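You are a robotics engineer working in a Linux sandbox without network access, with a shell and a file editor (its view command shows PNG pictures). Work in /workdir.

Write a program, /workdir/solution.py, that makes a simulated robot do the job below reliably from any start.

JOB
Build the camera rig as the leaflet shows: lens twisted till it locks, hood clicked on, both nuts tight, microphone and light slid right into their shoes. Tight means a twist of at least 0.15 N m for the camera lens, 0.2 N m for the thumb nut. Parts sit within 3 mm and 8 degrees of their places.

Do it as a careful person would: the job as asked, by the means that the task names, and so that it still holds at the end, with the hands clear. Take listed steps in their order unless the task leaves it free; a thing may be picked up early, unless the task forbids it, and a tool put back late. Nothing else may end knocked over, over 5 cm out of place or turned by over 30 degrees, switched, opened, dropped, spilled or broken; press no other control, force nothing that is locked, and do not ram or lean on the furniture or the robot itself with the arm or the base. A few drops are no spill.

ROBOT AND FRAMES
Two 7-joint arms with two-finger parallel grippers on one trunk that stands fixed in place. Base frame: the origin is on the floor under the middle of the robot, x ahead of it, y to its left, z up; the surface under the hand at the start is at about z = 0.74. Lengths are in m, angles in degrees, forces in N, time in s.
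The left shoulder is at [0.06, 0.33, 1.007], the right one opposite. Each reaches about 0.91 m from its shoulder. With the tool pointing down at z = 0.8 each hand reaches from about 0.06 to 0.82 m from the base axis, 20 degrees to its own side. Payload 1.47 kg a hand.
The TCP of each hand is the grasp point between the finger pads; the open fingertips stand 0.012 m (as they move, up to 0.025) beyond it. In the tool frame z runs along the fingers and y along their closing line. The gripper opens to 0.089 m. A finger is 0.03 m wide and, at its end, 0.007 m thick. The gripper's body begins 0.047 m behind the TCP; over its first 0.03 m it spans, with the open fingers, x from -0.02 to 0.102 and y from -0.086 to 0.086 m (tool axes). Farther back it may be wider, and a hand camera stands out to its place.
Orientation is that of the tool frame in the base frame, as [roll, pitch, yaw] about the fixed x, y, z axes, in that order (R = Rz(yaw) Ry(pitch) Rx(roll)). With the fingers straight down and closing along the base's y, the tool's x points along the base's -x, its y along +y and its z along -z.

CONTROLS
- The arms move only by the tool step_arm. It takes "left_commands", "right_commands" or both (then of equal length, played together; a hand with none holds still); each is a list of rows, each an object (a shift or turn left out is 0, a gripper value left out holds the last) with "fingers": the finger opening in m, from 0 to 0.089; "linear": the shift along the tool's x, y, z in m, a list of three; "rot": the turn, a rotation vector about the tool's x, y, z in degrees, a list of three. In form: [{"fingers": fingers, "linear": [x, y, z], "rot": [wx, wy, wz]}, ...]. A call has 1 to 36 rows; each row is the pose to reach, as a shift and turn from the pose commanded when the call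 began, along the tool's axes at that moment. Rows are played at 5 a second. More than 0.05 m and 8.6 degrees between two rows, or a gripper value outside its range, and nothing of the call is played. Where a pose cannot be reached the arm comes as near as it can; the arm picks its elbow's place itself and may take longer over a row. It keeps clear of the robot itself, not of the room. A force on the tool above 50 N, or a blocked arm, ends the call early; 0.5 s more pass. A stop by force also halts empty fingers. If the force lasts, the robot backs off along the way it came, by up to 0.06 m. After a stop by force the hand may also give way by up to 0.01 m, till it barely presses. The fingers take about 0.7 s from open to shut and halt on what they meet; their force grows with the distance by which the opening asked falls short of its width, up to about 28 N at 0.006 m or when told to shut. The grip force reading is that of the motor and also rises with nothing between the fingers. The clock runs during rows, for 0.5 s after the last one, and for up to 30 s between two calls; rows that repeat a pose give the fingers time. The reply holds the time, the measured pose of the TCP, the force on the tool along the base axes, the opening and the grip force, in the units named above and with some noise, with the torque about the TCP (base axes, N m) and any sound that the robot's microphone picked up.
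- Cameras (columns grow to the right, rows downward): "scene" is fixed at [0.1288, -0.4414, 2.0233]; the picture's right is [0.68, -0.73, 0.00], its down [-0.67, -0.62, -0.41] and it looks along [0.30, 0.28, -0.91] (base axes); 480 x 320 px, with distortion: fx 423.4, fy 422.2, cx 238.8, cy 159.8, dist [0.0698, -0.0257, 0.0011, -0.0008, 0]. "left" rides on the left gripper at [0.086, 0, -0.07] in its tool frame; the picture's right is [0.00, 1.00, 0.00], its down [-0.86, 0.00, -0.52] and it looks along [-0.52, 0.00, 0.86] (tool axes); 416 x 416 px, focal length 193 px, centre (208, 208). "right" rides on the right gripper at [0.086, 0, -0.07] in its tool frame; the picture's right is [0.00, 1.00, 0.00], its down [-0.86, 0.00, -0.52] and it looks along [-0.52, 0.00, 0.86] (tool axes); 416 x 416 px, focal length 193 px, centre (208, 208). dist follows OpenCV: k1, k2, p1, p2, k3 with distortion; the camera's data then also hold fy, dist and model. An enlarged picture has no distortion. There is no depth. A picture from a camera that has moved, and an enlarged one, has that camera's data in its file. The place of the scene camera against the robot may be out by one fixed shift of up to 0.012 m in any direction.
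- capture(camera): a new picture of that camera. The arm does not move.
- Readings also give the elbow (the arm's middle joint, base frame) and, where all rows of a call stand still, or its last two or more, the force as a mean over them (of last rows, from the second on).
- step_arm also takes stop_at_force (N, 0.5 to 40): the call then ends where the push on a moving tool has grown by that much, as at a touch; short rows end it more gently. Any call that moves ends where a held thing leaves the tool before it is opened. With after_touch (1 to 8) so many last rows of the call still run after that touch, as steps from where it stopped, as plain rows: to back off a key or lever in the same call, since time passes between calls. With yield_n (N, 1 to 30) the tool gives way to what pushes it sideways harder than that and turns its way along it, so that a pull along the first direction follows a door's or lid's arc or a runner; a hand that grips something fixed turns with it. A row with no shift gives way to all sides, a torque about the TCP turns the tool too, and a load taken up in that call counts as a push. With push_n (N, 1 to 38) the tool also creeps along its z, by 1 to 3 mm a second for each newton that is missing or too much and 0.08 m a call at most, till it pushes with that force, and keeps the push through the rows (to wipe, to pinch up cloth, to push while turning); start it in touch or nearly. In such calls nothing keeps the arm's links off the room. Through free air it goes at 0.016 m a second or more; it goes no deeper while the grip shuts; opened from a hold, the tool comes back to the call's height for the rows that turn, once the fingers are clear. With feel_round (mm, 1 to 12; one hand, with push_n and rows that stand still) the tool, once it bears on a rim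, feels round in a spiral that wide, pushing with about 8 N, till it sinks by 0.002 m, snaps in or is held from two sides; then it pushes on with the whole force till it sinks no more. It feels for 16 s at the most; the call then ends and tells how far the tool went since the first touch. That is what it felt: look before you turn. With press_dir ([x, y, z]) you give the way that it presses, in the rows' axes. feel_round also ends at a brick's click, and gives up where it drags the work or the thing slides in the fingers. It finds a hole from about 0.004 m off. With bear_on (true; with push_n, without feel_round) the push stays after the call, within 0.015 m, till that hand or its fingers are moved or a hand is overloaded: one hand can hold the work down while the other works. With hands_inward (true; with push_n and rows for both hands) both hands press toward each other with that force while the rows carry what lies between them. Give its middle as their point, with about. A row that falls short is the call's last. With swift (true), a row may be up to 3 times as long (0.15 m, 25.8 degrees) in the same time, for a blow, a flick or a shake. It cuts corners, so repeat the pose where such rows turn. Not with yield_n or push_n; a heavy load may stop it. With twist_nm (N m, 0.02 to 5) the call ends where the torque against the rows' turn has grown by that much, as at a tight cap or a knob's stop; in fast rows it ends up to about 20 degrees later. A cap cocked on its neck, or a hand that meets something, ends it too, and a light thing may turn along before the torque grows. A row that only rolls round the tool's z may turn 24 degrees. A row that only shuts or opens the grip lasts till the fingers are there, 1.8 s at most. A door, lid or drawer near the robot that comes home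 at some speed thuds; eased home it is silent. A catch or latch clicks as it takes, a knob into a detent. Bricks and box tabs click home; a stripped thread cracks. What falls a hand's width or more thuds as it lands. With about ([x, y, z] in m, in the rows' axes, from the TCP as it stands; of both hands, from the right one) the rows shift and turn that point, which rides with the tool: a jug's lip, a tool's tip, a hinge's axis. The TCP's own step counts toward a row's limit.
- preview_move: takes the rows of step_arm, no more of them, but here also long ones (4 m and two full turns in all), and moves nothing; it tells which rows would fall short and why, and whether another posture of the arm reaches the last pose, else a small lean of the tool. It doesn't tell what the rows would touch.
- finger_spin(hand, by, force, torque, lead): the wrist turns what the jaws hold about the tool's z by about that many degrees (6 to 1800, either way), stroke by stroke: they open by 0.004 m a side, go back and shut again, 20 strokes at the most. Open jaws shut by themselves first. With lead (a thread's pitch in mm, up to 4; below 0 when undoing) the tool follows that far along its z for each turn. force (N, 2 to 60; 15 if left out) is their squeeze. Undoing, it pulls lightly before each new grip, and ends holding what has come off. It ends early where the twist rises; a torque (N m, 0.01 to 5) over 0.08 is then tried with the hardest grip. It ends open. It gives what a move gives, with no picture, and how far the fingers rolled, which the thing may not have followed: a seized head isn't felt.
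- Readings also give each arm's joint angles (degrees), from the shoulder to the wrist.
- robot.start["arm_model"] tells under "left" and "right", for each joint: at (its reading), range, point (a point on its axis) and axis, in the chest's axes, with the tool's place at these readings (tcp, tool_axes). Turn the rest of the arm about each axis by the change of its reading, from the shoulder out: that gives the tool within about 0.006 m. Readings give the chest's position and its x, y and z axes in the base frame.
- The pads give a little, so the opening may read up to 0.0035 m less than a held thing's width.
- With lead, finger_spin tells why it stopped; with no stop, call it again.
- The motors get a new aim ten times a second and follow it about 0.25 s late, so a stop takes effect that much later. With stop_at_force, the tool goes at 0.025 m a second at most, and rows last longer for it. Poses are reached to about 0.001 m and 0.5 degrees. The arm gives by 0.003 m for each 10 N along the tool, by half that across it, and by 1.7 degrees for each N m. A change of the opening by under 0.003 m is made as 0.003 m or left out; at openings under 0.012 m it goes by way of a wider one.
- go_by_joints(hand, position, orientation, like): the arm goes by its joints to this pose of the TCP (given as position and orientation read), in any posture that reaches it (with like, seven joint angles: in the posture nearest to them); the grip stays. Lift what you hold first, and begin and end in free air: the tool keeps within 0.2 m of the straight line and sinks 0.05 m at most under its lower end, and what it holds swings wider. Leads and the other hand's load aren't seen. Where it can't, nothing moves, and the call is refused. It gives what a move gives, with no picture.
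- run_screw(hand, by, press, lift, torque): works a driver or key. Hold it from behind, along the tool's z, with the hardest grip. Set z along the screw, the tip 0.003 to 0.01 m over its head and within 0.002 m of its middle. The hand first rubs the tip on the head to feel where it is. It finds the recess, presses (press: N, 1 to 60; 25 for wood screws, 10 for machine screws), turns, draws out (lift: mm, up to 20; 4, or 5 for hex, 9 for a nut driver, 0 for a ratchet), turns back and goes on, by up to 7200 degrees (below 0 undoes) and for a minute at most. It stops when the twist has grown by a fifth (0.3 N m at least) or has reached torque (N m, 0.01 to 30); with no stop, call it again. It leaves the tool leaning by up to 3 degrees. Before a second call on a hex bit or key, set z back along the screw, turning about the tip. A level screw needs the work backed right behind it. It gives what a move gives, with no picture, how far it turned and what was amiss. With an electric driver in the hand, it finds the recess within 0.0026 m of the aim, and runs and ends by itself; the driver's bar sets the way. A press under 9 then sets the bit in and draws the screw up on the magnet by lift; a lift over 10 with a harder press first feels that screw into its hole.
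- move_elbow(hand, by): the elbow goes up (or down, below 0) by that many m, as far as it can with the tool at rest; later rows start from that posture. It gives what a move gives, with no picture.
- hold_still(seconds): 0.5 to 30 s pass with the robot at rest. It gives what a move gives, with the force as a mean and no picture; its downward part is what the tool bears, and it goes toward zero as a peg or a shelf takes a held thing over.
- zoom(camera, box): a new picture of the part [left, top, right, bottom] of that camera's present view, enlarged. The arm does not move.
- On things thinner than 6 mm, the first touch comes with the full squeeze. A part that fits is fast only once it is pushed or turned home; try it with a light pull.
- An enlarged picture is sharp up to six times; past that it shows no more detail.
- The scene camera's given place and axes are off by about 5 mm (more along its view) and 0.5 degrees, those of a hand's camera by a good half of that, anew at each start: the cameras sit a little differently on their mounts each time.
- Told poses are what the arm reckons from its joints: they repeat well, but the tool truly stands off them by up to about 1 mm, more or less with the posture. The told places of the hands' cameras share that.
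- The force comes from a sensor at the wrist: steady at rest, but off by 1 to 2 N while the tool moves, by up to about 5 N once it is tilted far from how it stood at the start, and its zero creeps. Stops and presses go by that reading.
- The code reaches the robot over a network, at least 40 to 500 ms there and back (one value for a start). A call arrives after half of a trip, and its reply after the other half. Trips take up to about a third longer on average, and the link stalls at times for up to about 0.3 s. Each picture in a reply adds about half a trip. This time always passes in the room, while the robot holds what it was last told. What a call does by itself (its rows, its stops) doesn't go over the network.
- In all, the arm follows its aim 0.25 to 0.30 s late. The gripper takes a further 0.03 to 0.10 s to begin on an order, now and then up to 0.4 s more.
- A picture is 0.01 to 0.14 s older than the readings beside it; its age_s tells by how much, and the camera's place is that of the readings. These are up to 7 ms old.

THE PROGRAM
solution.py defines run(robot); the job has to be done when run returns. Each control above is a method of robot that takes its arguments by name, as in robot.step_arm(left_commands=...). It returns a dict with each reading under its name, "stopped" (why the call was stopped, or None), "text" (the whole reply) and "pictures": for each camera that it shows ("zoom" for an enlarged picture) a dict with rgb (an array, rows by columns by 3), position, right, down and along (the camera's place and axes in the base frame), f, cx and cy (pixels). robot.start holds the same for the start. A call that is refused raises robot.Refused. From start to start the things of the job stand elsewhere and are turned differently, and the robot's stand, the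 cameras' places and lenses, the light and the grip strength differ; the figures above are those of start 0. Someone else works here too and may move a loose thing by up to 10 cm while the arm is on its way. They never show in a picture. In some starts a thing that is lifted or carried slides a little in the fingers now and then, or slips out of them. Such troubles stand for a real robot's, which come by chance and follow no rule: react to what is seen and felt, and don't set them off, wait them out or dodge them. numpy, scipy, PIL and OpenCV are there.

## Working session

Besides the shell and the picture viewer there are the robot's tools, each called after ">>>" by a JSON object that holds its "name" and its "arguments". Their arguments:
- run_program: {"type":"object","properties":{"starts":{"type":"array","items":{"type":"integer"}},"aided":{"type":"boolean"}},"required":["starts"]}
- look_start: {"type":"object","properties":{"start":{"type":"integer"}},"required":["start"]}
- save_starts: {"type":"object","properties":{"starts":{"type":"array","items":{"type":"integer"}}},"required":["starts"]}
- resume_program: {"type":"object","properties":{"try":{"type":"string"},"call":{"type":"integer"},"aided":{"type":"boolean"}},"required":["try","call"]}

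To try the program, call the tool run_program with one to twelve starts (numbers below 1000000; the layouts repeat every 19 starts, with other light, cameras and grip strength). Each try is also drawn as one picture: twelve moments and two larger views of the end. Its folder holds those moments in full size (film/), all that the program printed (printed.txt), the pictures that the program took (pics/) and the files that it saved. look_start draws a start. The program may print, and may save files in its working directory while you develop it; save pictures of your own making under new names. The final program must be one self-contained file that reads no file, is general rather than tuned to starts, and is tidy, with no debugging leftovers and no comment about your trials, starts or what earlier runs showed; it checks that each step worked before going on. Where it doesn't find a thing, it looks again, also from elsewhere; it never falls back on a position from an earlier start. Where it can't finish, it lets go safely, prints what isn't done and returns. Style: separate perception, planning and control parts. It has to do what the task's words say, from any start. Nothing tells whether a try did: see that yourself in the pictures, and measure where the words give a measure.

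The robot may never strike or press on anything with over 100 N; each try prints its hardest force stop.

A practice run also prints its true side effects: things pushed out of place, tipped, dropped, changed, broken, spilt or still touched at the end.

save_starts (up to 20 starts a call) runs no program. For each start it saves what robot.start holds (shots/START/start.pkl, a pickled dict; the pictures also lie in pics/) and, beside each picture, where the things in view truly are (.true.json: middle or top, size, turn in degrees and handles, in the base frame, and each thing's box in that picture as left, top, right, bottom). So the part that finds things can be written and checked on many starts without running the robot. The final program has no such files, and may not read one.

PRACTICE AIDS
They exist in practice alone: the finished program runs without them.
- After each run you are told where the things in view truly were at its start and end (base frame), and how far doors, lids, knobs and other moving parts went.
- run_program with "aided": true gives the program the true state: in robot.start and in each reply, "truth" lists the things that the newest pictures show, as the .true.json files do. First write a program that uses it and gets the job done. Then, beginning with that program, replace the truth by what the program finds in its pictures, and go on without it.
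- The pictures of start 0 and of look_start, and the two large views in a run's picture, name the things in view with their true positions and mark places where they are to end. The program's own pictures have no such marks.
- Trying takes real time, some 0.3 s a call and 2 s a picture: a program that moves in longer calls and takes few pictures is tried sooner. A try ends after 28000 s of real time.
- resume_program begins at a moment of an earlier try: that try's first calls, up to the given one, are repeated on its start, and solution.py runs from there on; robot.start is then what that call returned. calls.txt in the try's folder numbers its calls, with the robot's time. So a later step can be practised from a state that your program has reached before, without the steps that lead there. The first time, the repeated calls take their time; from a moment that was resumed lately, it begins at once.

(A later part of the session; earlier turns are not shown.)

```bash
cd /workdir && cat src/34_find* src/36_eyes* src/40_kin*
```

```text
# ======================================================================================
# Perception: finding things on the table
# ======================================================================================

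# Spans of brightness, redness and blueness of each paint, as logarithms against the table's colour.
PAINTS = {
    "table": ((-0.3, 0.25), (-0.03, 0.04), (-0.05, 0.025)),
    "dark": ((-4, -0.75), (-0.06, 0.08), (-0.06, 0.07)),
    "slate": ((-0.85, -0.28), (-0.08, 0.0), (0.055, 0.15)),
    "foam": ((-1.2, -0.55), (-0.06, 0.02), (0.0, 0.09)),
    "metal": ((-0.8, 0.8), (-0.06, 0.01), (0.02, 0.1)),
    "panel": ((-1.2, -0.4), (-0.02, 0.1), (-0.2, 0.0)),
    "glass": ((-1.5, -0.6), (-0.8, -0.15), (0.12, 0.34)),
    "blue": ((-1.2, 0.0), (-0.6, -0.08), (0.2, 0.8)),
    "red": ((-1.6, 0.1), (0.25, 1.6), (-0.1, 0.1)),
    "wood": ((-1.3, -0.1), (0.18, 0.35), (-0.45, -0.15)),
    "amber": ((-1.1, 0.0), (0.34, 0.65), (-1.4, -0.4)),
}


def paint_maps(view):
    """For each paint, how well each pixel matches it, from 0 to 1."""
    rgb = cv2.GaussianBlur(view.rgb.astype(np.float32), (0, 0), 0.8) + 8
    pixels = rgb[view.open_pixels() > 0]
    grey = pixels[np.ptp(pixels, axis=1) < 0.2 * pixels.mean(1)]
    table = np.median(grey[grey.mean(1) > 0.7 * np.percentile(grey.mean(1), 97)], 0) if len(grey) else 170
    rgb = rgb / np.float32(table)
    features = np.log(np.dstack([rgb.mean(2), rgb[..., 0] / rgb[..., 1], rgb[..., 2] / rgb[..., 1]]))
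    maps = []
    for spans in np.float32(list(PAINTS.values())):
        excess = (features - np.clip(features, spans[:, 0], spans[:, 1])) / np.float32((0.12, 0.04, 0.022))
        maps.append(np.exp(-0.5 * np.sum(excess ** 2, 2)))
    return maps


def nearest_views(views, point, count):
    """The views that show a point largest."""
    seeing = []
    for view in views:
        seen = apply(inverse(view.camera), point)
        if view.holds(view.project(seen), 12) and view.open_pixels()[tuple(view.project(seen)[::-1].astype(int))]:
            seeing.append((np.linalg.norm(seen) / view.f, view))
    return [view for _, view in sorted(seeing, key=lambda s: s[0])[:count]]


class Chart:
    """The space over the table in cells, coloured from several views.

    Layer 0 tells whether some view sees bare table through the cell, the others how many see each paint.
    """

    CELL, STOREY, STOREYS = 2.5 * MM, 5 * MM, 30
    CORNER, SIZE = np.array([0.12, -0.76]), (400, 520)

    def __init__(self, views):
        self.views = views
        pictures = []
        for view in views:
            seen = view.open_pixels().astype(np.float32)
            layers = [m * seen for m in paint_maps(view)] + [seen]
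            pictures.append([np.uint8(255 * np.dstack(layers[k:k + 4])) for k in range(0, 12, 4)])
        self.cells = np.zeros((len(PAINTS), self.STOREYS, *self.SIZE), np.uint8)
        for k in range(self.STOREYS):
            plane = self.CELL * EY, self.CELL * EX, np.array([*self.CORNER, TABLE_Z + k * self.STOREY])
            total = np.zeros((3, *self.SIZE, 4), np.uint16)
            for view, picture in zip(views, pictures):
                warped = [cv2.warpPerspective(p, view.homography(plane), self.SIZE[::-1],
                                              flags=cv2.INTER_LINEAR | cv2.WARP_INVERSE_MAP) for p in picture]
                total += warped
                np.maximum(self.cells[0, k], warped[0][..., 0], out=self.cells[0, k])
            total = np.moveaxis(total, 3, 1).reshape(12, *self.SIZE).astype(np.float32)
            self.cells[1:, k] = 255 * total[1:-1] / np.maximum(total[-1], 300)

    def cells_of(self, points):
        return tuple(np.clip(np.round((points[:, :2] - self.CORNER) / self.CELL), 0, np.array(self.SIZE) - 1).astype(int).T)

    def room(self, parts):
        """Points on everything but the parts, and points of the table's top that nothing else takes up.

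        What lies beyond the farthest part counts as a bank that rises from there.
        """
        clouds = np.vstack([part.cloud() for part in parts])
        own = np.zeros(self.SIZE, bool)
        own[self.cells_of(clouds)] = True
        own = ndimage.distance_transform_edt(~own) * self.CELL
        foot = clouds[:, 0].max() + 0.02
        bare = ndimage.binary_opening(self.cells[0, 0] > 128, iterations=3)
        bare[int((foot - self.CORNER[0]) / self.CELL):] = False
        patches = ndimage.label(bare)[0]
        outline = cv2.convexHull(np.argwhere(patches == np.bincount(patches[bare]).argmax())[:, ::-1].astype(np.int32))
        top = ndimage.binary_erosion(cv2.fillConvexPoly(np.zeros(self.SIZE, np.uint8), outline, 1), iterations=3)
        foreign = ndimage.binary_opening(top & (self.cells[0, 0] < 128) & (own > 0.012), iterations=3)
        solid = (self.cells[0] < 128) & ndimage.binary_dilation(foreign, iterations=6) & (own > 0.008)
        solid = np.logical_and.accumulate(solid | (np.arange(self.STOREYS) < 6)[:, None, None]) & solid
        k, i, j = np.nonzero((solid & ~ndimage.binary_erosion(solid))[:, ::2, ::2])
        clutter = np.column_stack([self.CORNER + 2 * self.CELL * np.column_stack([i, j]), TABLE_Z + k * self.STOREY])
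        y, height = np.meshgrid(np.arange(-0.8, 0.5, 0.012), np.arange(0, 0.28, 0.01))
        bank = np.column_stack([foot + 0.7 * height.ravel(), y.ravel(), TABLE_Z + height.ravel()])
        free = top & (bare | (own < 0.012)) & ~ndimage.binary_dilation(foreign, iterations=6)
        return np.vstack([clutter, bank]), self.CORNER + self.CELL * np.argwhere(ndimage.binary_erosion(free, iterations=2))

    @staticmethod
    def stencil(kind, rest):
        """Points in a resting thing that show its paints from above, and points round it (paint 0)."""
        shape, dice = kind.shape_at(rest), np.random.default_rng(0)
        n = int(kind.radius / (2 * MM)) + 6
        xy = np.stack(np.meshgrid(*[np.arange(-n, n + 1) * 2 * MM] * 2, indexing="ij"), -1)
        feet = np.column_stack([xy.reshape(-1, 2) + apply(rest, kind.middle)[:2], np.full(xy.size // 2, -MM)])
        tops = 0.2 * shape.crossings(apply(inverse(rest), feet), apply(inverse(rest), feet + 0.2 * EZ))
        top = tops.max(1).reshape(xy.shape[:2])
        paint = np.array([list(PAINTS).index(p) for p in shape.paints])[tops.argmax(1)].reshape(top.shape)
        low = 0.9 if len(set(kind.shape.paints)) > 1 else 0.1 if shape is kind.shape else 0.5
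        away, nearest = ndimage.distance_transform_edt(top == 0, return_indices=True)
        groups = [(0, (away >= 2.5) & (away <= 4), 0.85 * top[tuple(nearest)])]
        for p in np.unique(paint[top > 0]):
            area = (top > 0) & (paint == p)
            core = ndimage.binary_erosion(area)
            groups.append((p, core if core.sum() > 0.3 * area.sum() else area, dice.uniform(low, 0.95, top.shape) * top))
        rows = []
        for p, area, z in groups:
            count = 40 if p == 0 else int(np.clip(5 * area.sum() ** 0.4, 4, 60))
            rows.append(dice.permutation(np.column_stack([xy[area], z[area], np.full(area.sum(), p)]))[:count])
        return np.vstack(rows)

    def matches(self, kind, rest, count):
        """The places where a thing resting that way fits the colours best, as (score, pose)."""
        stencil, edge = self.stencil(kind, rest), 52
        storeys = np.clip(np.round(stencil[:, 2] / self.STOREY), 0, self.STOREYS - 1).astype(int)
        paints, (rows, columns) = stencil[:, 3].astype(int), np.array(self.SIZE) - 2 * edge
        upright = abs(rest[2, 2]) > 0.9
        period = 180 if kind.fold == 2 and upright else 360
        turns = 1 if kind.round and upright else int(max(36, kind.radius / (1.6 * MM)) * period / 360)
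        found = []
        for yaw in np.arange(turns) * period / turns:
            steps = np.clip(np.round(stencil[:, :2] @ turn(EZ, yaw)[:2, :2].T / self.CELL) + edge, 0, 2 * edge)
            sums = np.zeros((2, rows, columns), np.uint16)
            for paint, storey, (i, j) in zip(paints, storeys, steps.astype(int)):
                sums[min(paint, 1)] += self.cells[paint, storey, i:i + rows, j:j + columns]
            score = sums[0].astype(np.float32) * sums[1] / (255 ** 2 * np.sum(paints == 0) * np.sum(paints > 0))
            for _ in range(count):
                cell = np.array(np.unravel_index(score.argmax(), score.shape))
                found.append((score.max(), self.CORNER + (cell + edge) * self.CELL, yaw))
                score[max(cell[0] - 10, 0):cell[0] + 11, max(cell[1] - 10, 0):cell[1] + 11] = 0
        best = []
        for score, xy, yaw in sorted(found, key=lambda f: -f[0]):
            if all(np.linalg.norm(xy - b[1]) > 0.02 or abs(wrap(yaw - b[2], period)) > 50 for b in best):
                best.append((score, xy, yaw))
                if len(best) == count:
                    break
        centring = shift(*-apply(rest, kind.middle)[:2]) @ rest
        return [(score, flat_pose(*xy, yaw) @ centring) for score, xy, yaw in best]

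    def find(self, thing, others, rests):
        """Looks for a thing apart from the others; gives the best merit and pose."""
        taken = cKDTree(np.vstack([t.cloud() for t in others] + [np.zeros((1, 3))]))
        candidates = [(score * (1 if rest is thing.kind.rests[0] else 0.9), where)
                      for rest in rests for score, where in self.matches(thing.kind, rest, 14)
                      if np.mean(taken.query(apply(where, thing.kind.cloud[::5]))[0] < 4 * MM) < 0.2]
        candidates.sort(key=lambda c: -c[0])
        trial, best = Thing(thing.name, thing.kind), (0.0, None)
        for score, where in candidates[:20]:
            trial.put(where)
            views = nearest_views(self.views, trial.middle(), 4)
            if views and score > max(best[0], 0.25):
                hits = fit_things(views, [Freedom.resting(trial, 5)], (7, 5, 3, 2, 2), others)[trial]
                best = max(best, (score * support(hits), trial.pose), key=lambda b: b[0])
        return best


class Eyes:
    """Takes pictures with the hands' cameras and keeps the world's poses true to them."""

    SEEN, DOUBT = 0.5, 0.08
    NEAR = (2.5, 1.8, 1.2, 0.8)

    def __init__(self, robot, world):
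        self.robot, self.world = robot, world
        for hand in world.hands:
            hand.mount = inverse(hand.pose) @ camera_pose(robot.start["pictures"][hand.name])

    def look(self, hand, points=None):
        """A view from a hand: all of its picture, or an enlarged part that holds the points."""
        if points is None:
            picture = self.robot.capture(camera=hand.name)["pictures"][hand.name]
        else:
            wide = self.robot.start["pictures"][hand.name]
            size = len(wide["rgb"])
            seen = apply(inverse(hand.pose @ hand.mount), points)
            pixels = np.clip(seen[:, :2] / np.maximum(seen[:, 2:], 0.02) * wide["f"] + size / 2, 0, size)
            side = int(np.clip(1.15 * np.ptp(pixels, axis=0).max() + 16, 70, size))
            left, top = (int(v) for v in np.clip((pixels.min(0) + pixels.max(0) - side) / 2, 0, size - side))
            picture = self.robot.zoom(camera=hand.name, box=[left, top, left + side, top + side])["pictures"]["zoom"]
        hand.pose = camera_pose(picture) @ inverse(hand.mount)
        return View(picture, hand, [(gripper_shape(round(h.gap, 3)), h.pose) for h in self.world.hands])

    def fit(self, views, freedom, reaches=NEAR, more=(), align=False):
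        """Fits a thing together with what is fitted to it; more are freedoms of such parts."""
        rigid = [Freedom.seated(t) for t in self.world.riders(freedom.thing) if t not in [f.thing for f in more]]
        return fit_things(views, [freedom, *more, *rigid], reaches, self.world.known(), align=align)

    def track(self, views, thing, freedom, play, span, degrees):
        """Fits a thing where it should be and at the likeliest poses round that; gives the support.

        Another pose has to fit clearly better to be believed.
        """
        here, things = thing.pose, [thing] + self.world.riders(thing)
        hits = self.fit(views, freedom(thing, play))[None]
        best, where = support(hits), thing.pose
        needed = best + self.DOUBT
        for enough in (0.98, 0.9):
            if needed > enough:
                break
            thing.put(where, thing.carrier)
            moves = likely_moves(views, things, self.world.known(), *freedom(thing).moves(span, degrees), 5)
            for start in moves @ where:
                if np.abs(apply(start, thing.kind.cloud) - apply(where, thing.kind.cloud)).max() > 1.5 * MM:
                    thing.put(start, thing.carrier)
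                    self.fit(views, freedom(thing, 2.0))
                    found = support(self.fit(views, freedom(thing, 1.0))[None], len(hits))
                    if found > needed:
                        needed, best, where = found, found, thing.pose
        thing.put(where if best > self.SEEN else here, thing.carrier)
        return best

    def locate(self, views, thing):
        """Measures a thing on the table near its known pose, either way round; tells whether it is there."""
        best = self.track(views, thing, Freedom.resting, 3.0, 14, 12)
        if thing.kind.fold == 1 and thing is not self.world.base:
            here = thing.pose
            thing.put(turn_about(thing.middle(), EZ, 180) @ here)
            turned = self.track(views, thing, Freedom.resting, 3.0, 6, 4)
            if turned <= best:
                thing.put(here)
            best = max(best, turned)
        return best > self.SEEN

    def locate_held(self, views, thing):
        """Measures how a thing lies in the fingers, where it may have slid or swung; tells whether it shows."""
        return self.track(views, thing, Freedom.held, 0.7, 14, 30) > self.SEEN

    def locate_rig(self, views):
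        """Measures the base with all that is fitted to it, and aligns the views on it; tells whether it shows."""
        base = self.world.base
        base.put(flat_pose(*base.pose[:2, 3], yaw_of(base.pose)))
        seen = self.track(views, base, Freedom.resting, 1.5, 12, 5) > self.SEEN
        if seen:
            self.fit(views, Freedom.resting(base, 0.5), align=True)
        return seen

    def misplacement(self, views, part):
        """How far from its seat the views show a fitted part, in metres and degrees; None if they don't show it."""
        hits = self.fit(views, Freedom.resting(self.world.base, 0.3), (3.5,) + self.NEAR, [Freedom.seated(part, 2, 2)])
        middle = shift(*part.kind.middle)
        offset, part.local = difference(part.seat @ middle, part.local @ middle), part.seat
        self.sup = [round(support(hits[part]), 2), round(offset[0] * 1000, 1), round(offset[1], 1)]
        return offset if support(hits[part]) > self.SEEN else None

    def missed(self, views, thing):
        """Whether wide views that should show a thing on the table don't."""
        near, here = nearest_views(views, thing.middle(), 3), thing.pose
        if len(near) < 2:
            return False
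        hits = self.fit(near, Freedom.resting(thing, 1.5), (2.5, 2))[None]
        thing.put(here)
        return support(hits) < 0.4

    def calibrate(self, views):
        """Fits how the cameras truly sit on the hands, from views of the base; tells whether they agree."""
        for reaches in ((13, 10, 7, 4, 3), (4,) + self.NEAR):
            hits = fit_things(views, [Freedom.resting(self.world.base, 5)], reaches, calibrate={v.hand for v in views})
        return support(hits[None]) > 0.68

    def search(self, chart, things, rests=None):
        """Finds lost things in a chart, the large ones first; those that don't show stay lost."""
        for thing in sorted(things, key=lambda t: -t.kind.radius):
            merit, where = chart.find(thing, self.world.known(), thing.kind.rests[:rests])
            if merit > 0.3:
                thing.put(where)

# ======================================================================================
# Planning: arm kinematics
# ======================================================================================

def rotations(axis, angles):
    """A stack of rotations about the y axis (1) or the z axis (2); angles in radians."""
    c, s = np.cos(angles), np.sin(angles)
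    r = np.zeros(np.shape(angles) + (3, 3))
    i, j = (2, 0) if axis == 1 else (0, 1)
    r[..., axis, axis] = 1
    r[..., i, i] = r[..., j, j] = c
    r[..., j, i], r[..., i, j] = s, -s
    return r


class Kinematics:
    """Forward and closed-form inverse kinematics of one arm; the last joint is the free one."""

    UPPER = np.array([0.0525, 0, 0.293])
    FORE = np.array([-0.0775, 0, 0.3425])
    HAND = np.array([-0.076, 0, 0.2468])
    TOOL = np.diag([-1.0, -1.0, 1.0])

    def __init__(self, start, hand):
        model = start["arm_model"][hand]
        self.shoulder = np.array(start["chest position"]) + model["point"][0]
        self.limits = np.array(model["range"], float)
        self.side = 1.0 if hand == "left" else -1.0
        self.signs = np.where(np.arange(7) % 2 == 0, np.sign(model["axis"][0][2]), 1.0)

    def forward(self, joints):
        """The tool's pose, and the places of the shoulder, the elbow and the wrist."""
        q = np.radians(joints) * self.signs
        r = rotations(2, q[0]) @ rotations(1, q[1]) @ rotations(2, q[2])
        elbow = self.shoulder + r @ self.UPPER
        r = r @ rotations(1, q[3])
        wrist = elbow + r @ self.FORE
        r = r @ rotations(2, q[4]) @ rotations(1, q[5])
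        tool = pose(r @ rotations(2, q[6]) @ self.TOOL, wrist + r @ self.HAND)
        return tool, np.array([self.shoulder, elbow, wrist])

    def postures(self, tool):
        """All postures that reach a pose, and how awkward each is."""
        q7 = np.radians(np.arange(-172.0, 173.0, 2.0))
        r6 = tool[:3, :3] @ self.TOOL @ rotations(2, -q7)
        span = tool[:3, 3] - r6 @ self.HAND - self.shoulder
        a, b = np.linalg.norm(self.UPPER), np.linalg.norm(self.FORE)
        bend = (np.sum(span ** 2, 1) - a * a - b * b) / (2 * a * b)
        from_other = np.linalg.norm((span + 2 * self.shoulder * EY)[:, :2], axis=1)
        keep = (np.abs(bend) < 0.985) & (from_other > 0.22)
        q7, r6, u, bend = q7[keep], r6[keep], unit(span[keep]), np.arccos(bend[keep])
        q4 = bend + np.arctan2(*self.UPPER[::2]) - np.arctan2(*self.FORE[::2])
        r4 = rotations(1, q4)
        u3 = unit(self.UPPER + r4 @ self.FORE)
        v3 = np.cross(EY, u3)
        along, across = np.sum(r4[:, :, 2] * u3, 1), np.sum(r4[:, :, 2] * v3, 1)
        y6 = r6[:, :, 1]
        lean = np.sum(y6 * u, 1)
        e1 = unit(y6 - lean[:, None] * u)
        c = -along * lean / (across * np.sqrt(np.maximum(1 - lean ** 2, 1e-12)))
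        s = np.sqrt(np.maximum(1 - c ** 2, 0))
        found, costs = [], []
        for way in (1, -1):
            v = c[:, None] * e1 + way * s[:, None] * np.cross(u, e1)
            r3 = np.stack([u, v, np.cross(u, v)], 2) @ np.stack([u3, v3, np.cross(u3, v3)], 1)
            wrist = np.swapaxes(r3 @ r4, 1, 2) @ r6
            q5 = np.arctan2(-wrist[:, 0, 1], wrist[:, 1, 1])
            q6 = np.arctan2(-wrist[:, 2, 0], wrist[:, 2, 2])
            level = unit(np.cross(EZ, u))
            swivel = np.degrees(np.arctan2(r3[:, 2, 1], np.sum(r3[:, :, 1] * level, 1)))
            for flip in (1, -1):
                q2 = flip * np.arccos(np.clip(r3[:, 2, 2], -1, 1))
                q1 = np.arctan2(flip * r3[:, 1, 2], flip * r3[:, 0, 2])
                q3 = np.arctan2(flip * r3[:, 2, 1], -flip * r3[:, 2, 0])
                q = np.degrees(np.column_stack([q1, q2, q3, q4, q5, q6, q7])) * self.signs
                room = np.minimum(q - self.limits[:, 0], self.limits[:, 1] - q)
                good = (np.abs(c) < 1) & (room.min(1) > 4) & (np.abs(swivel) < 100)
                cost = (((swivel + self.side * 10) / 50) ** 2 + (q[:, 2] / 130) ** 2 + (q[:, 4] / 130) ** 2
                        + np.sum((np.maximum(35 - room, 0) / 20) ** 2, 1)
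                        + (np.maximum(35 - np.degrees(bend), 0) / 15) ** 2
                        + (np.maximum(20 - q[:, 5], 0) / 40) ** 2)
                found.append(q[good])
                costs.append(cost[good])
        return np.vstack(found), np.concatenate(costs)

    def best(self, tool, near=None, weight=1.0):
        """The most comfortable posture for a pose and its cost; None if there is none."""
        q, cost = self.postures(tool)
        if not len(q):
            return None, np.inf
        moved = 0 if near is None else weight * np.sum(((q - near) / 150) ** 2, 1)
        k = np.argmin(cost + moved)
        return q[k], cost[k]
```

```bash
cd /workdir && sed -n 1,260p src/45_plan.py
```

```text
# ======================================================================================
# Planning: clearances, grasps and ways
# ======================================================================================

GATE_Z = 1.0
WIDEST = 0.088
DOWN = pose(np.diag([-1.0, 1.0, -1.0]))


@functools.cache
def gripper_arrays(gap):
    spans = np.array([box[:3] for box in gripper_boxes(gap)]) * MM
    return spans.mean(2), np.ptp(spans, axis=2) / 2, np.array([box[3] for box in gripper_boxes(gap)]) * MM


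def clearance(tool, gap, points, table=True):
    """How far the gripper keeps from the points and the table beyond its margins, up to 0.02."""
    middle, half, margin = gripper_arrays(round(gap, 3))
    p = (points - tool[:3, 3]) @ tool[:3, :3]
    p[:, 1] = np.abs(p[:, 1])
    p = p[(np.abs(p[:, 0] - 0.025) < 0.11) & (p[:, 1] < 0.12) & (np.abs(p[:, 2] + 0.135) < 0.185)]
    least = 0.02
    if len(p):
        least = (np.linalg.norm(np.maximum(np.abs(p[:, None] - middle) - half, 0), axis=2) - margin).min()
    if table:
        up = tool[2, :3] * (1, -np.sign(tool[2, 1]), 1)
        least = min(least, (tool[2, 3] + middle @ up - half @ np.abs(up) - 1.5 * margin - TABLE_Z).min())
    return min(least, 0.02)


def gripper_cloud(tool, gap):
    """Points along the edges and over the faces of a gripper, with its margins."""
    middle, half, margin = gripper_arrays(round(gap, 3))
    points = []
    for m, h in zip(middle, half + margin[:, None]):
        grid = np.stack(np.meshgrid(*[np.linspace(-1, 1, int(a / 0.007) + 2) for a in h]), -1).reshape(-1, 3)
        points.append(m + h * grid[np.abs(grid).max(1) == 1])
    points = np.vstack(points)
    return apply(tool, np.vstack([points, points * (1, -1, 1)]))


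def in_between(poses, stride=0.02, sweep=20):
    """The poses with more between them."""
    result = [poses[0]]
    for a, b in zip(poses, poses[1:]):
        n = int(max(np.array(difference(a, b)) / (stride, sweep))) + 1
        result += [blend(a, b, (k + 1) / n) for k in range(n)]
    return result


class Grasp:
    """A way to hold a thing: the tool's pose in the thing's frame, the width between the pads, a cost."""

    def __init__(self, tool, width, cost=0.0):
        self.tool, self.width, self.cost = tool, width, cost

    def opening(self, room):
        return min(self.width + room, WIDEST)


@functools.cache
def grasps_of(kind, pinches=None):
    """The grasps that the pinches allow without the gripper touching the thing elsewhere."""
    found = []
    for pinch in pinches or kind.pinches:
        first = -EY if pinch.axis[2] else -EZ
        for angle, flip, lean, (rank, depth) in itertools.product(
                [a for a in pinch.angles if a >= 0 or not kind.round], SIDES, pinch.leans, enumerate(pinch.depths)):
            tool = (frame(flip * pinch.axis, turn(pinch.axis, angle)[:3, :3] @ first, pinch.middle)
                    @ turn(EX, lean) @ shift(z=depth - finger_tip(pinch.width)))
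            if clearance(tool, min(pinch.width + 0.008, WIDEST), kind.cloud, False) > 0:
                found.append(Grasp(tool, pinch.width, pinch.cost + 0.5 * rank + abs(lean) / 8))
    return found


class Reach:
    """A checked way for a hand: poses from a gate in free air inward, and the posture at the gate."""

    def __init__(self, hand, poses, joints, gap):
        self.hand, self.poses, self.joints, self.gap = hand, poses, joints, gap
        self.grasp, self.twin = None, np.eye(4)


class Site:
    """Where a thing is to go. way lists its poses there, from outside in, as moves in its seat's frame."""

    def __init__(self, seat, way, upright=False):
        self.seat, self.way, self.upright = seat, way, upright

    def tools(self, grasp, twin):
        return [self.seat @ move @ twin @ grasp.tool for move in self.way]


def table_site(where):
    up = inverse(where)[:3, 2]
    return Site(where, [shift(*up * height) for height in (0.04, 0.015, 0)])


def rig_site(thing):
    """A part's place on the rig, with the way in."""
    def along(axis, *distances):
        return [shift(*axis * d * MM) for d in distances]

    shoe = [shift(0, -0.0235, 0.03), shift(0, -0.0235, 0.005), shift(0, -0.0235, 0), np.eye(4)]
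    ways = {"battery": along(EZ, 45, 13, 0), "camera": along(EY, 45, 13, 0),
            "lens": along(EZ, 28, 9) + [turn(EZ, 20), turn(EZ, -20)], "hood": along(EZ, 28, 10, 0),
            "grip": along(EZ, 125, 99, 0), "bar": along(EZ, 50, 25, 0), "nut": along(EZ, 40, 15, 0),
            "microphone": shoe, "light": shoe, "filter": [shift(0, -0.003, 0.07), shift(0, -0.003, 0.047), np.eye(4)]}
    return Site(thing.goal(), ways[thing.name.split()[-1]], upright=thing.name.endswith("nut"))


class Planner:
    """Finds grasps, ways and viewpoints that the arms can reach and that keep clear of all that is known."""

    PICK_ROOMS, RELEASE_ROOM = (0.018, 0.01), 0.009

    def __init__(self, world, start):
        self.world = world
        self.kin = {hand: Kinematics(start, hand.name) for hand in world.hands}
        self.homes, self.shunned = {}, []
        for hand in world.hands:
            home = shift(0.33, 0.42 * hand.side, 1.1) @ turn(EZ, 180) @ DOWN
            self.homes[hand] = Reach(hand, [home], self.kin[hand].best(home)[0], WIDEST)

    def obstacles(self, without=None):
        standing = [t for t in self.world.known() if t is not without and not isinstance(t.carrier, Hand)]
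        return np.vstack([self.world.clutter] + [t.cloud() for t in standing])

    def links(self, hand, joints):
        """Points along the middle of an arm, from the shoulder to the wrist."""
        tool, places = self.kin[hand].forward(joints)
        places = np.vstack([places, apply(tool, (0, 0, -0.22))])
        return np.vstack([np.linspace(a, b, 6) for a, b in zip(places, places[1:])])

    def apart(self, hand, joints, gap, other_joints, other_gap):
        """Whether the two arms keep clear of each other in these postures."""
        tools = self.kin[hand].forward(joints)[0], self.kin[hand.other].forward(other_joints)[0]
        links = self.links(hand, joints), self.links(hand.other, other_joints)
        if cKDTree(links[0]).query(links[1])[0].min() < 0.15:
            return False
        if np.linalg.norm(tools[0][:3, 3] - tools[1][:3, 3]) > 0.5:
            return True
        clouds = gripper_cloud(tools[0], gap), gripper_cloud(tools[1], other_gap)
        return (clearance(tools[0], gap, clouds[1], False) > 0
                and min(cKDTree(links[k]).query(clouds[1 - k][::4])[0].min() for k in (0, 1)) > 0.075)

    def ease(self, hand, tool):
        return self.kin[hand].best(tool)[1]

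    def postures(self, hand, poses, last=None):
        """Postures along poses that end in the easiest one; None where the arm can't follow."""
        chain = [self.kin[hand].best(poses[-1], last, 3)[0]]
        for tool in in_between(poses, 0.05)[-2::-1]:
            if chain[0] is None:
                break
            joints = self.kin[hand].best(tool, chain[0], 40)[0]
            chain.insert(0, joints if joints is not None and np.abs(joints - chain[0]).max() < 45 else None)
        return None if chain[0] is None else chain

    def gate(self, hand, tool):
        """A pose in free air over a pose, drawn toward the shoulder where that is far."""
        inward = unit((self.kin[hand].shoulder - tool[:3, 3]) * (1, 1, 0))
        gates = [moved(tool, pull * inward + max(GATE_Z - tool[2, 3], 0) * EZ) for pull in np.arange(0, 0.2, 0.04)]
        return min(enumerate(gates), key=lambda g: self.ease(hand, g[1]) + 0.7 * g[0])[1]

    def reach(self, hand, poses, gap, points):
        """Checks a way inward from the gate over its first pose."""
        poses = [self.gate(hand, poses[0])] + list(poses)
        if any(clearance(tool, gap, points) < 0 for tool in in_between(poses)):
            return None
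        chain = self.postures(hand, poses)
        return chain and Reach(hand, poses, chain[0], gap)

    def swing_is_free(self, hand, start, end):
        """Whether an arm, with its load, can go between two postures by its joints."""
        points, load = self.obstacles(), self.world.load(hand)
        tree = cKDTree(points)
        for joints in np.linspace(start, end, int(np.abs(end - start).max() / 10) + 3)[1:-1]:
            tool = self.kin[hand].forward(joints)[0]
            if (clearance(tool, hand.gap, points) < 0.012 or tree.query(self.links(hand, joints))[0].min() < 0.09
                    or not self.apart(hand, joints, hand.gap, hand.other.joints, hand.other.gap)
                    or load and tree.query(apply(tool @ load.local, load.kind.cloud[::7]))[0].min() < 0.025):
                return False
        return True

    def routes(self, reach):
        """Free ways by the joints to a reach's gate, the shortest first, each as a list of (pose, posture)."""
        hand, kin = reach.hand, self.kin[reach.hand]
        home, middle = self.homes[hand], (hand.joints + reach.joints) / 2
        halfway = kin.forward(middle)[0]
        stops = [(moved(halfway, (0.45 - halfway[0, 3], 0, 1.1 - halfway[2, 3])), middle), (home.poses[0], middle),
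                 (moved(home.poses[0], (0.1, -0.2 * hand.side, 0.05)), middle)]
        escapes = [(moved(hand.pose, (dx, dy * hand.side, dz)), hand.joints)
                   for dy, dz, dx in itertools.product((0.15, 0), (0, 0.14), (0, -0.08, 0.1))]
        for stages in [[]] + [[stop] for stop in stops + escapes] + [[e, (home.poses[0], home.joints)] for e in escapes]:
            route = [(tool, kin.best(tool, near, 3)[0]) for tool, near in stages] + [(reach.poses[0], reach.joints)]
            postures = [hand.joints] + [joints for _, joints in route]
            if all(b is not None and self.swing_is_free(hand, a, b) for a, b in zip(postures, postures[1:])):
                yield route

    def load_room(self, thing, where, tree):
        """How far a thing at a pose keeps from the table and from the points of a tree."""
        cloud = apply(where, thing.kind.cloud[::4])
        return min(tree.query(cloud, distance_upper_bound=0.05)[0].min(), cloud[:, 2].min() - TABLE_Z + 0.005)

    def low_ways(self, hand, target):
        """Straight ways that take a laden hand to a pose just over the things, turning it one way or the other."""
        load, points, start = self.world.load(hand), self.obstacles(), hand.aim
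        tree = cKDTree(points)

        def is_free(tool):
            from_ends = min(np.linalg.norm((tool - end)[:2, 3]) for end in (start, target))
            return (self.load_room(load, tool @ load.local, tree) > min(0.006 + 0.6 * from_ends, 0.025)
                    and clearance(tool, hand.gap, points) > min(0.4 * from_ends - 0.001, 0.012))

        for detour in (0, 180) if difference(start, target)[1] > 100 else (0,):
            for lifts in sorted(itertools.product(np.arange(0, 0.15, 0.02), repeat=2), key=sum):
                a, b = raised(start, lifts[0]), raised(target, lifts[1])
                middle = blend(a, b, 0.5)
                way = [a, turn_about(middle[:3, 3], EZ, detour) @ middle, b, target]
                if all(map(is_free, in_between(way, 0.012, 6)[1:])):
                    yield way
                    break

    # ---- taking and placing

    def rate(self, hand, tools, gap, points):
        """The cost of standing at some poses: awkward postures, little room, a tilted tool, failures there."""
        if max(tool[2, 2] for tool in tools) > -0.05:
            return np.inf
        room = 0.02
        for tool in tools:
            room = min(room, clearance(tool, gap, points))
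            if room < 0:
                return np.inf
        failures = sum(h is hand and np.all(np.less(difference(bad, tool), (0.02, 20)))
                       for h, bad in self.shunned for tool in (tools[0], tools[-1]))
        return (max(self.ease(hand, tool) for tool in tools) + max(1 - room / 0.006, 0)
                + 1.5 * (1 + tools[-1][2, 2]) + failures)

    def pick_costs(self, thing, where, hand, grasp, points):
        """The ways to take a thing with a grasp, as (cost, tool pose, opening), the best first."""
        options = []
        for twin in thing.kind.twins:
            tool = where @ twin @ grasp.tool
            for rank, room in enumerate(self.PICK_ROOMS):
                cost = self.rate(hand, [tool], grasp.opening(room), points) + rank
                if cost < np.inf:
                    options.append((cost + grasp.cost, tool, grasp.opening(room)))
                    break
        return sorted(options, key=lambda o: o[0])

    def pick_reach(self, hand, grasp, options, points, onward):
        """A way to one of the picks; those are liked from which the hand turns little to its onward pose."""
        for _, tool, gap in sorted(options, key=lambda o: o[0] + difference(o[1], onward)[1] / 90)[:4]:
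            reach = self.reach(hand, [tool @ shift(z=-0.085), tool], gap, points)
            if reach and self.reach(hand, [raised(tool, 0.09), tool], grasp.opening(0.003), points):
                reach.grasp = grasp
```

```bash
cd /workdir && sed -n 261,520p src/45_plan.py
```

```text
                return reach
        return None

    def still_fits(self, reach, tool):
        """Whether a planned pick can be shifted to the pose that a closer look calls for."""
        distance, angle = difference(reach.poses[-1], tool)
        return (distance < 0.02 and angle < 20 and self.ease(reach.hand, tool) < np.inf
                and min(clearance(tool @ shift(z=-back), reach.gap, self.obstacles()) for back in (0, 0.02)) > -0.002)

    def place_costs(self, thing, site, hand, grasp, points):
        """The ways to bring a thing to a site with a grasp, as (cost, twin), the best first."""
        options = []
        for twin in thing.kind.twins:
            tools = site.tools(grasp, twin)
            if not site.upright or tools[-1][2, 2] < -0.99:
                options.append((self.rate(hand, tools[:0:-1], grasp.opening(self.RELEASE_ROOM), points), twin))
        return sorted((o for o in options if o[0] < np.inf), key=lambda o: o[0])

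    def place_reach(self, site, hand, grasp, options, points, coming=None):
        """A way to one of the placings; those are liked to which the hand turns little from a pose it comes from."""
        gap = grasp.opening(self.RELEASE_ROOM)
        if coming is not None:
            options = sorted(options, key=lambda o: o[0] + difference(site.tools(grasp, o[1])[0], coming)[1] / 90)
        for _, twin in options[:4]:
            tools = site.tools(grasp, twin)
            reach = self.reach(hand, tools, gap, points)
            if reach and self.reach(hand, [tools[-1] @ shift(z=-0.06), tools[-1]], gap, points):
                reach.grasp, reach.twin = grasp, twin
                return reach
        return None

    def holds(self, thing, where=None):
        """The hands and grasps that a thing is or can be held with, as (cost, hand, grasp, pick options)."""
        if where is None and isinstance(thing.carrier, Hand):
            return [(0.0, thing.carrier, Grasp(inverse(thing.local), thing.carrier.gap), None)]
        where = thing.pose if where is None else where
        points = np.vstack([self.obstacles(thing), apply(where, thing.kind.shape_at(where).cloud)])
        points = points[np.linalg.norm(points - where[:3, 3], axis=1) < 0.35]
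        rated = [(hand, grasp, self.pick_costs(thing, where, hand, grasp, points))
                 for hand in self.world.hands for grasp in grasps_of(thing.kind)]
        return sorted(((o[0][0], hand, grasp, o) for hand, grasp, o in rated if o), key=lambda h: h[0])

    def direct(self, thing, holds, site):
        """A pick (None if it is held) and a placing by one hand."""
        points = self.obstacles(thing)
        near = points[np.linalg.norm(points - site.seat[:3, 3], axis=1) < 0.4]
        rated = [(cost, hand, grasp, picks, self.place_costs(thing, site, hand, grasp, near))
                 for cost, hand, grasp, picks in holds]
        for _, hand, grasp, picks, places in sorted((r for r in rated if r[4]), key=lambda r: r[0] + r[4][0][0])[:25]:
            place = self.place_reach(site, hand, grasp, places, points, None if picks else hand.pose)
            pick = place and picks and self.pick_reach(hand, grasp, picks, points, place.poses[1])
            if pick or place and not picks:
                return pick, None, place
        return None

    def meeting(self, thing, grasps, points):
        """Reaches for both hands, with their grasps, to a place in the air where one takes a thing from the other."""
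        left, right = (grasps[hand].tool for hand in self.world.hands)
        centring = inverse(frame(right[:3, 2] - left[:3, 2], left[:3, 2] + right[:3, 2], (left + right)[:3, 3] / 2))
        tree, options = cKDTree(points), []
        for lean, swing, x, z in itertools.product((0, 25, 50, -25), (0, 25, -25), (0.42, 0.48), (0.84, 0.88, 0.94, 1.03)):
            where = shift(x, 0, z) @ turn(EZ, swing) @ turn(EY, -lean) @ frame(EY, -EZ) @ centring
            if self.load_room(thing, where, tree) > 0.03 and all(
                    clearance(where @ g.tool, g.opening(0.014), points) > 0.015 for g in grasps.values()):
                options.append((sum(self.ease(hand, where @ g.tool) for hand, g in grasps.items()) + 15 * z, where))
        for _, where in sorted(options, key=lambda o: o[0])[:5]:
            reaches = [self.reach(hand, [where @ g.tool @ shift(z=-0.12), where @ g.tool], g.opening(0.014), points)
                       for hand, g in grasps.items()]
            if all(reaches):
                a, b = reaches
                a.grasp, b.grasp = grasps.values()
                if self.apart(a.hand, self.postures(a.hand, a.poses)[-1], a.gap, self.postures(b.hand, b.poses)[-1], b.gap):
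                    return reaches
        return None

    def relayed(self, thing, holds, site):
        """A pick, a meeting of the hands and a placing by the second hand."""
        points = self.obstacles(thing)
        near = points[np.linalg.norm(points - site.seat[:3, 3], axis=1) < 0.4]
        places = [(hand, grasp, self.place_costs(thing, site, hand, grasp, near))
                  for hand in self.world.hands for grasp in grasps_of(thing.kind)]
        pairs = [(first[0] + second[2][0][0] + second[1].cost, first, second) for first in holds[:30] for second in places
                 if second[2] and second[0] is not first[1]
                 and 70 < angle_between(first[2].tool[:3, 2], second[1].tool[:3, 2]) < 150]
        for _, (_, giver, given, picks), (taker, taken, options) in sorted(pairs, key=lambda p: p[0])[:300]:
            clouds = [gripper_cloud(given.tool @ shift(z=-back), given.opening(0.014)) for back in (0, 0.02)]
            if min(clearance(taken.tool @ shift(z=-back), taken.opening(0.014), np.vstack(clouds), False)
                   for back in (0, 0.02)) < 0.002:
                continue
            place = self.place_reach(site, taker, taken, options, points)
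            meeting = place and self.meeting(thing, {giver: given, taker: taken}, points)
            pick = meeting and picks and self.pick_reach(giver, given, picks, points, meeting[0].poses[-1])
            if pick or meeting and not picks:
                return pick, meeting, place
        return None

    def transfer(self, thing, site, where=None):
        """How to bring a thing to a site: a pick, a meeting and a placing; the first two may be None."""
        holds = self.holds(thing, where)
        return self.direct(thing, holds, site) or self.relayed(thing, holds, site)

    def front_zone(self):
        """Points in front of the base where the lens and the hood need room."""
        grid = np.mgrid[-0.045:0.046:0.01, -0.135:-0.05:0.01].reshape(2, -1).T
        return apply(self.world.base.pose, np.column_stack([grid, 0 * grid[:, 0]]))

    def in_the_way(self):
        """The loose parts that stand where the lens and the hood need room."""
        zone = cKDTree(self.front_zone()[:, :2])
        return [thing for thing in self.world.loose()
                if thing.name not in ("base", "lens") and zone.query(thing.cloud()[:, :2])[0].min() < 0.006]

    def hemmed_in(self):
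        """The loose parts that could not be taken to their places once the parts before them are on the rig."""
        parts = {thing: thing.local for thing in self.world.loose() if thing.host}
        hemmed = []
        for thing in parts:
            if not self.transfer(thing, rig_site(thing)) and not self.stopover(thing, rig_site(thing)):
                hemmed.append(thing)
            thing.put(thing.goal(), thing.host)
        for thing, where in parts.items():
            thing.put(where)
        return hemmed

    def spots(self, thing):
        """Free places on the table to stand a thing, the handiest first."""
        base, bare = self.world.base, self.world.bare
        taken = cKDTree(np.vstack([self.obstacles(thing), self.front_zone()])[:, :2])
        radius = np.linalg.norm((thing.kind.cloud - thing.kind.middle)[:, :2], axis=1).max()
        places = bare[::11]
        places = places[places[:, 0] < base.pose[0, 3] + 0.05]
        room = np.minimum(taken.query(places)[0] - radius, 0.05)
        rim = radius * np.array([(np.cos(a), np.sin(a)) for a in np.linspace(0, 2 * np.pi, 8, endpoint=False)])
        good = (room > 0.012) & (cKDTree(bare).query(places[:, None] + rim)[0].max(1) < 0.003)
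        costs = np.linalg.norm(places - (0.45, base.pose[1, 3] / 2), axis=1) - 6 * room
        chosen = []
        for place in places[good][np.argsort(costs[good])]:
            if all(np.linalg.norm(place - c) > 0.05 for c in chosen):
                chosen.append(place)
        return chosen[:8]

    def stopover(self, thing, onward=None):
        """A site on the table for a thing and the plan to get it there; from there it can go onward."""
        holds = self.holds(thing)
        rests = [rest for rest in thing.kind.rests if abs(rest[2, 3] - thing.kind.holder) > 1e-6 or not thing.kind.holder]
        yaws = [0] if thing.kind.round else [-90, 90, 0, 180]
        for way, spot in itertools.product((self.direct, self.relayed), self.spots(thing)):
            for rest, yaw in itertools.product(rests[:2], yaws):
                site = table_site(flat_pose(*spot, yaw) @ shift(*-apply(rest, thing.kind.middle)[:2]) @ rest)
                plan = way(thing, holds, site)
                if plan and (not onward or self.transfer(thing, onward, site.seat)):
                    return site, plan
        return None

    # ---- looking and steadying

    def stations(self, hand, near=None):
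        """Viewpoints over a hand's half of the table, or round a point."""
        if near is None:
            rows = ((0.42, 22), (0.57, 22), (0.72, 26))
            places = [(x, y, tilt) for k, y in enumerate((0.17, -0.02) if hand.side > 0 else (-0.40, -0.21))
                      for x, tilt in rows[::1 - 2 * k]]
        else:
            places = [(min(near[0] + dx, 0.74), near[1] + dy, 26) for dx, dy in
                      ((-0.13, 0.11), (0.05, 0.11), (-0.04, 0), (0.05, -0.11), (-0.13, -0.11))
                      if self.world.load(hand.other) or (near[1] + dy > -0.05) == (hand.side > 0)]
        for x, y, tilt in places:
            tool = turn(EY, -tilt) @ turn(EZ, 180) @ DOWN
            tool = moved(tool, (max(x, 0.36), y, 1.1) - apply(tool, hand.mount[:3, 3]))
            joints = self.kin[hand].best(tool, hand.joints, 0.3)[0]
            if joints is not None:
                yield Reach(hand, [tool], joints, WIDEST)

    def calibration_tour(self, hand):
        """Viewpoints over the base with the hand turned and tilted in different ways."""
        point = apply(self.world.base.pose, (0, 0, 0.02))
        outward = unit((point - self.kin[hand].shoulder) * (1, 1, 0))
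        heading = np.degrees(np.arctan2(outward[1], outward[0]))
        for yaw, tilt in ((180, 42), (100, 25), (20, 15), (-20, 0), (-100, 25)):
            for more in (0, 10, 20):
                tool = turn(np.cross(outward, EZ), tilt + more) @ turn(EZ, heading + yaw * hand.side) @ DOWN
                camera = tool @ hand.mount
                distance = (GATE_Z - 0.005 + camera[2, 3] - point[2]) / -camera[2, 2]
                tool = moved(tool, point - apply(camera @ turn(EX, 10), (0, 0, distance)))
                tool = raised(tool, GATE_Z - tool[2, 3])
                joints = self.kin[hand].best(tool, hand.joints, 0.3)[0]
                if joints is not None and tool[0, 3] < point[0] + 0.1:
                    yield Reach(hand, [tool], joints, WIDEST)
                    break

    def insight(self, thing, tool, eye):
        """How much a view from an eye tells of a held thing's sliding and swinging, as a matrix."""
        at = tool @ thing.local
        points, across = thing.shape.outline(apply(inverse(at), eye))
        points, across = apply(thing.local, points), across @ thing.local[:3, :3].T
        covers = [(t.shape, t.pose) for t in self.world.known() if t.fitted]
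        for shape, where in covers + [(gripper_shape(round(thing.carrier.gap, 3)), tool)]:
            shown = ~shape.hides(apply(inverse(where) @ tool, points), apply(inverse(where), eye), MM)
            points, across = points[shown], across[shown]
        slopes = np.column_stack([across[:, ::2], np.cross(points, across)[:, 1] / 0.03])
        return slopes.T @ slopes

    def keeps_apart(self, reach, busy):
        """Whether a reach keeps clear of the other arm, where that is and at its busy poses."""
        hand, other = reach.hand, reach.hand.other
        working = [self.kin[other].best(tool, other.joints, 40)[0] for tool in busy]
        return all(self.apart(hand, joints, reach.gap, others, other.gap) for joints in self.postures(hand, reach.poses)[::-2]
                   for others in [other.joints] + working if others is not None)

    def lookout(self, hand, thing, busy):
        """A viewpoint that adds most to what the other hand's camera sees of its load, at its first busy pose."""
        target, points, options = apply(busy[0] @ thing.local, thing.kind.middle), self.obstacles(), []
        own = self.insight(thing, busy[0], (busy[0] @ hand.other.mount)[:3, 3]) + np.eye(3)
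        for heading, dip in itertools.product(range(0, 360, 30), (25, 45)):
            way = (turn(EZ, heading) @ turn(EY, dip))[:3, 0]
            if way[0] > -0.5 and way[1] * hand.side < 0.5:
                gain = np.log(np.linalg.det(own + self.insight(thing, busy[0], target - 0.3 * way)))
                for roll, distance in itertools.product(range(0, 360, 45), (0.27, 0.35)):
                    camera = frame(-EZ, way, target - distance * way) @ turn(EZ, roll) @ turn(EX, -20)
                    tool = camera @ inverse(hand.mount)
                    if tool[2, 2] < -0.2:
                        options.append((0.6 * self.ease(hand, tool) - gain + 5 * distance, tool))
        for cost, tool in sorted(options, key=lambda o: o[0])[:40]:
            reach = cost < np.inf and clearance(tool, WIDEST, points) > 0.019 and self.reach(hand, [tool], WIDEST, points)
            if reach and self.keeps_apart(reach, busy) and next(self.routes(reach), None):
                return reach
        return None

    def steadying(self, hand, thing, pinches, busy):
        """A grasp that holds a fitted thing still and keeps clear of the other hand at its busy poses."""
        points, other = self.obstacles(), hand.other
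        points = np.vstack([points] + [gripper_cloud(tool, other.gap + self.RELEASE_ROOM) for tool in busy])
        options = [(self.rate(hand, [thing.pose @ g.tool], g.opening(0.012), points) + g.cost, g)
                   for g in grasps_of(thing.kind, pinches)]
        for cost, grasp in sorted(options, key=lambda o: o[0])[:20]:
            tool, gap = thing.pose @ grasp.tool, grasp.opening(0.012)
            reach = cost < np.inf and self.reach(hand, [tool @ shift(z=-0.085), tool], gap, points)
            if reach and self.keeps_apart(reach, busy):
                reach.grasp = grasp
                return reach
        return None
```

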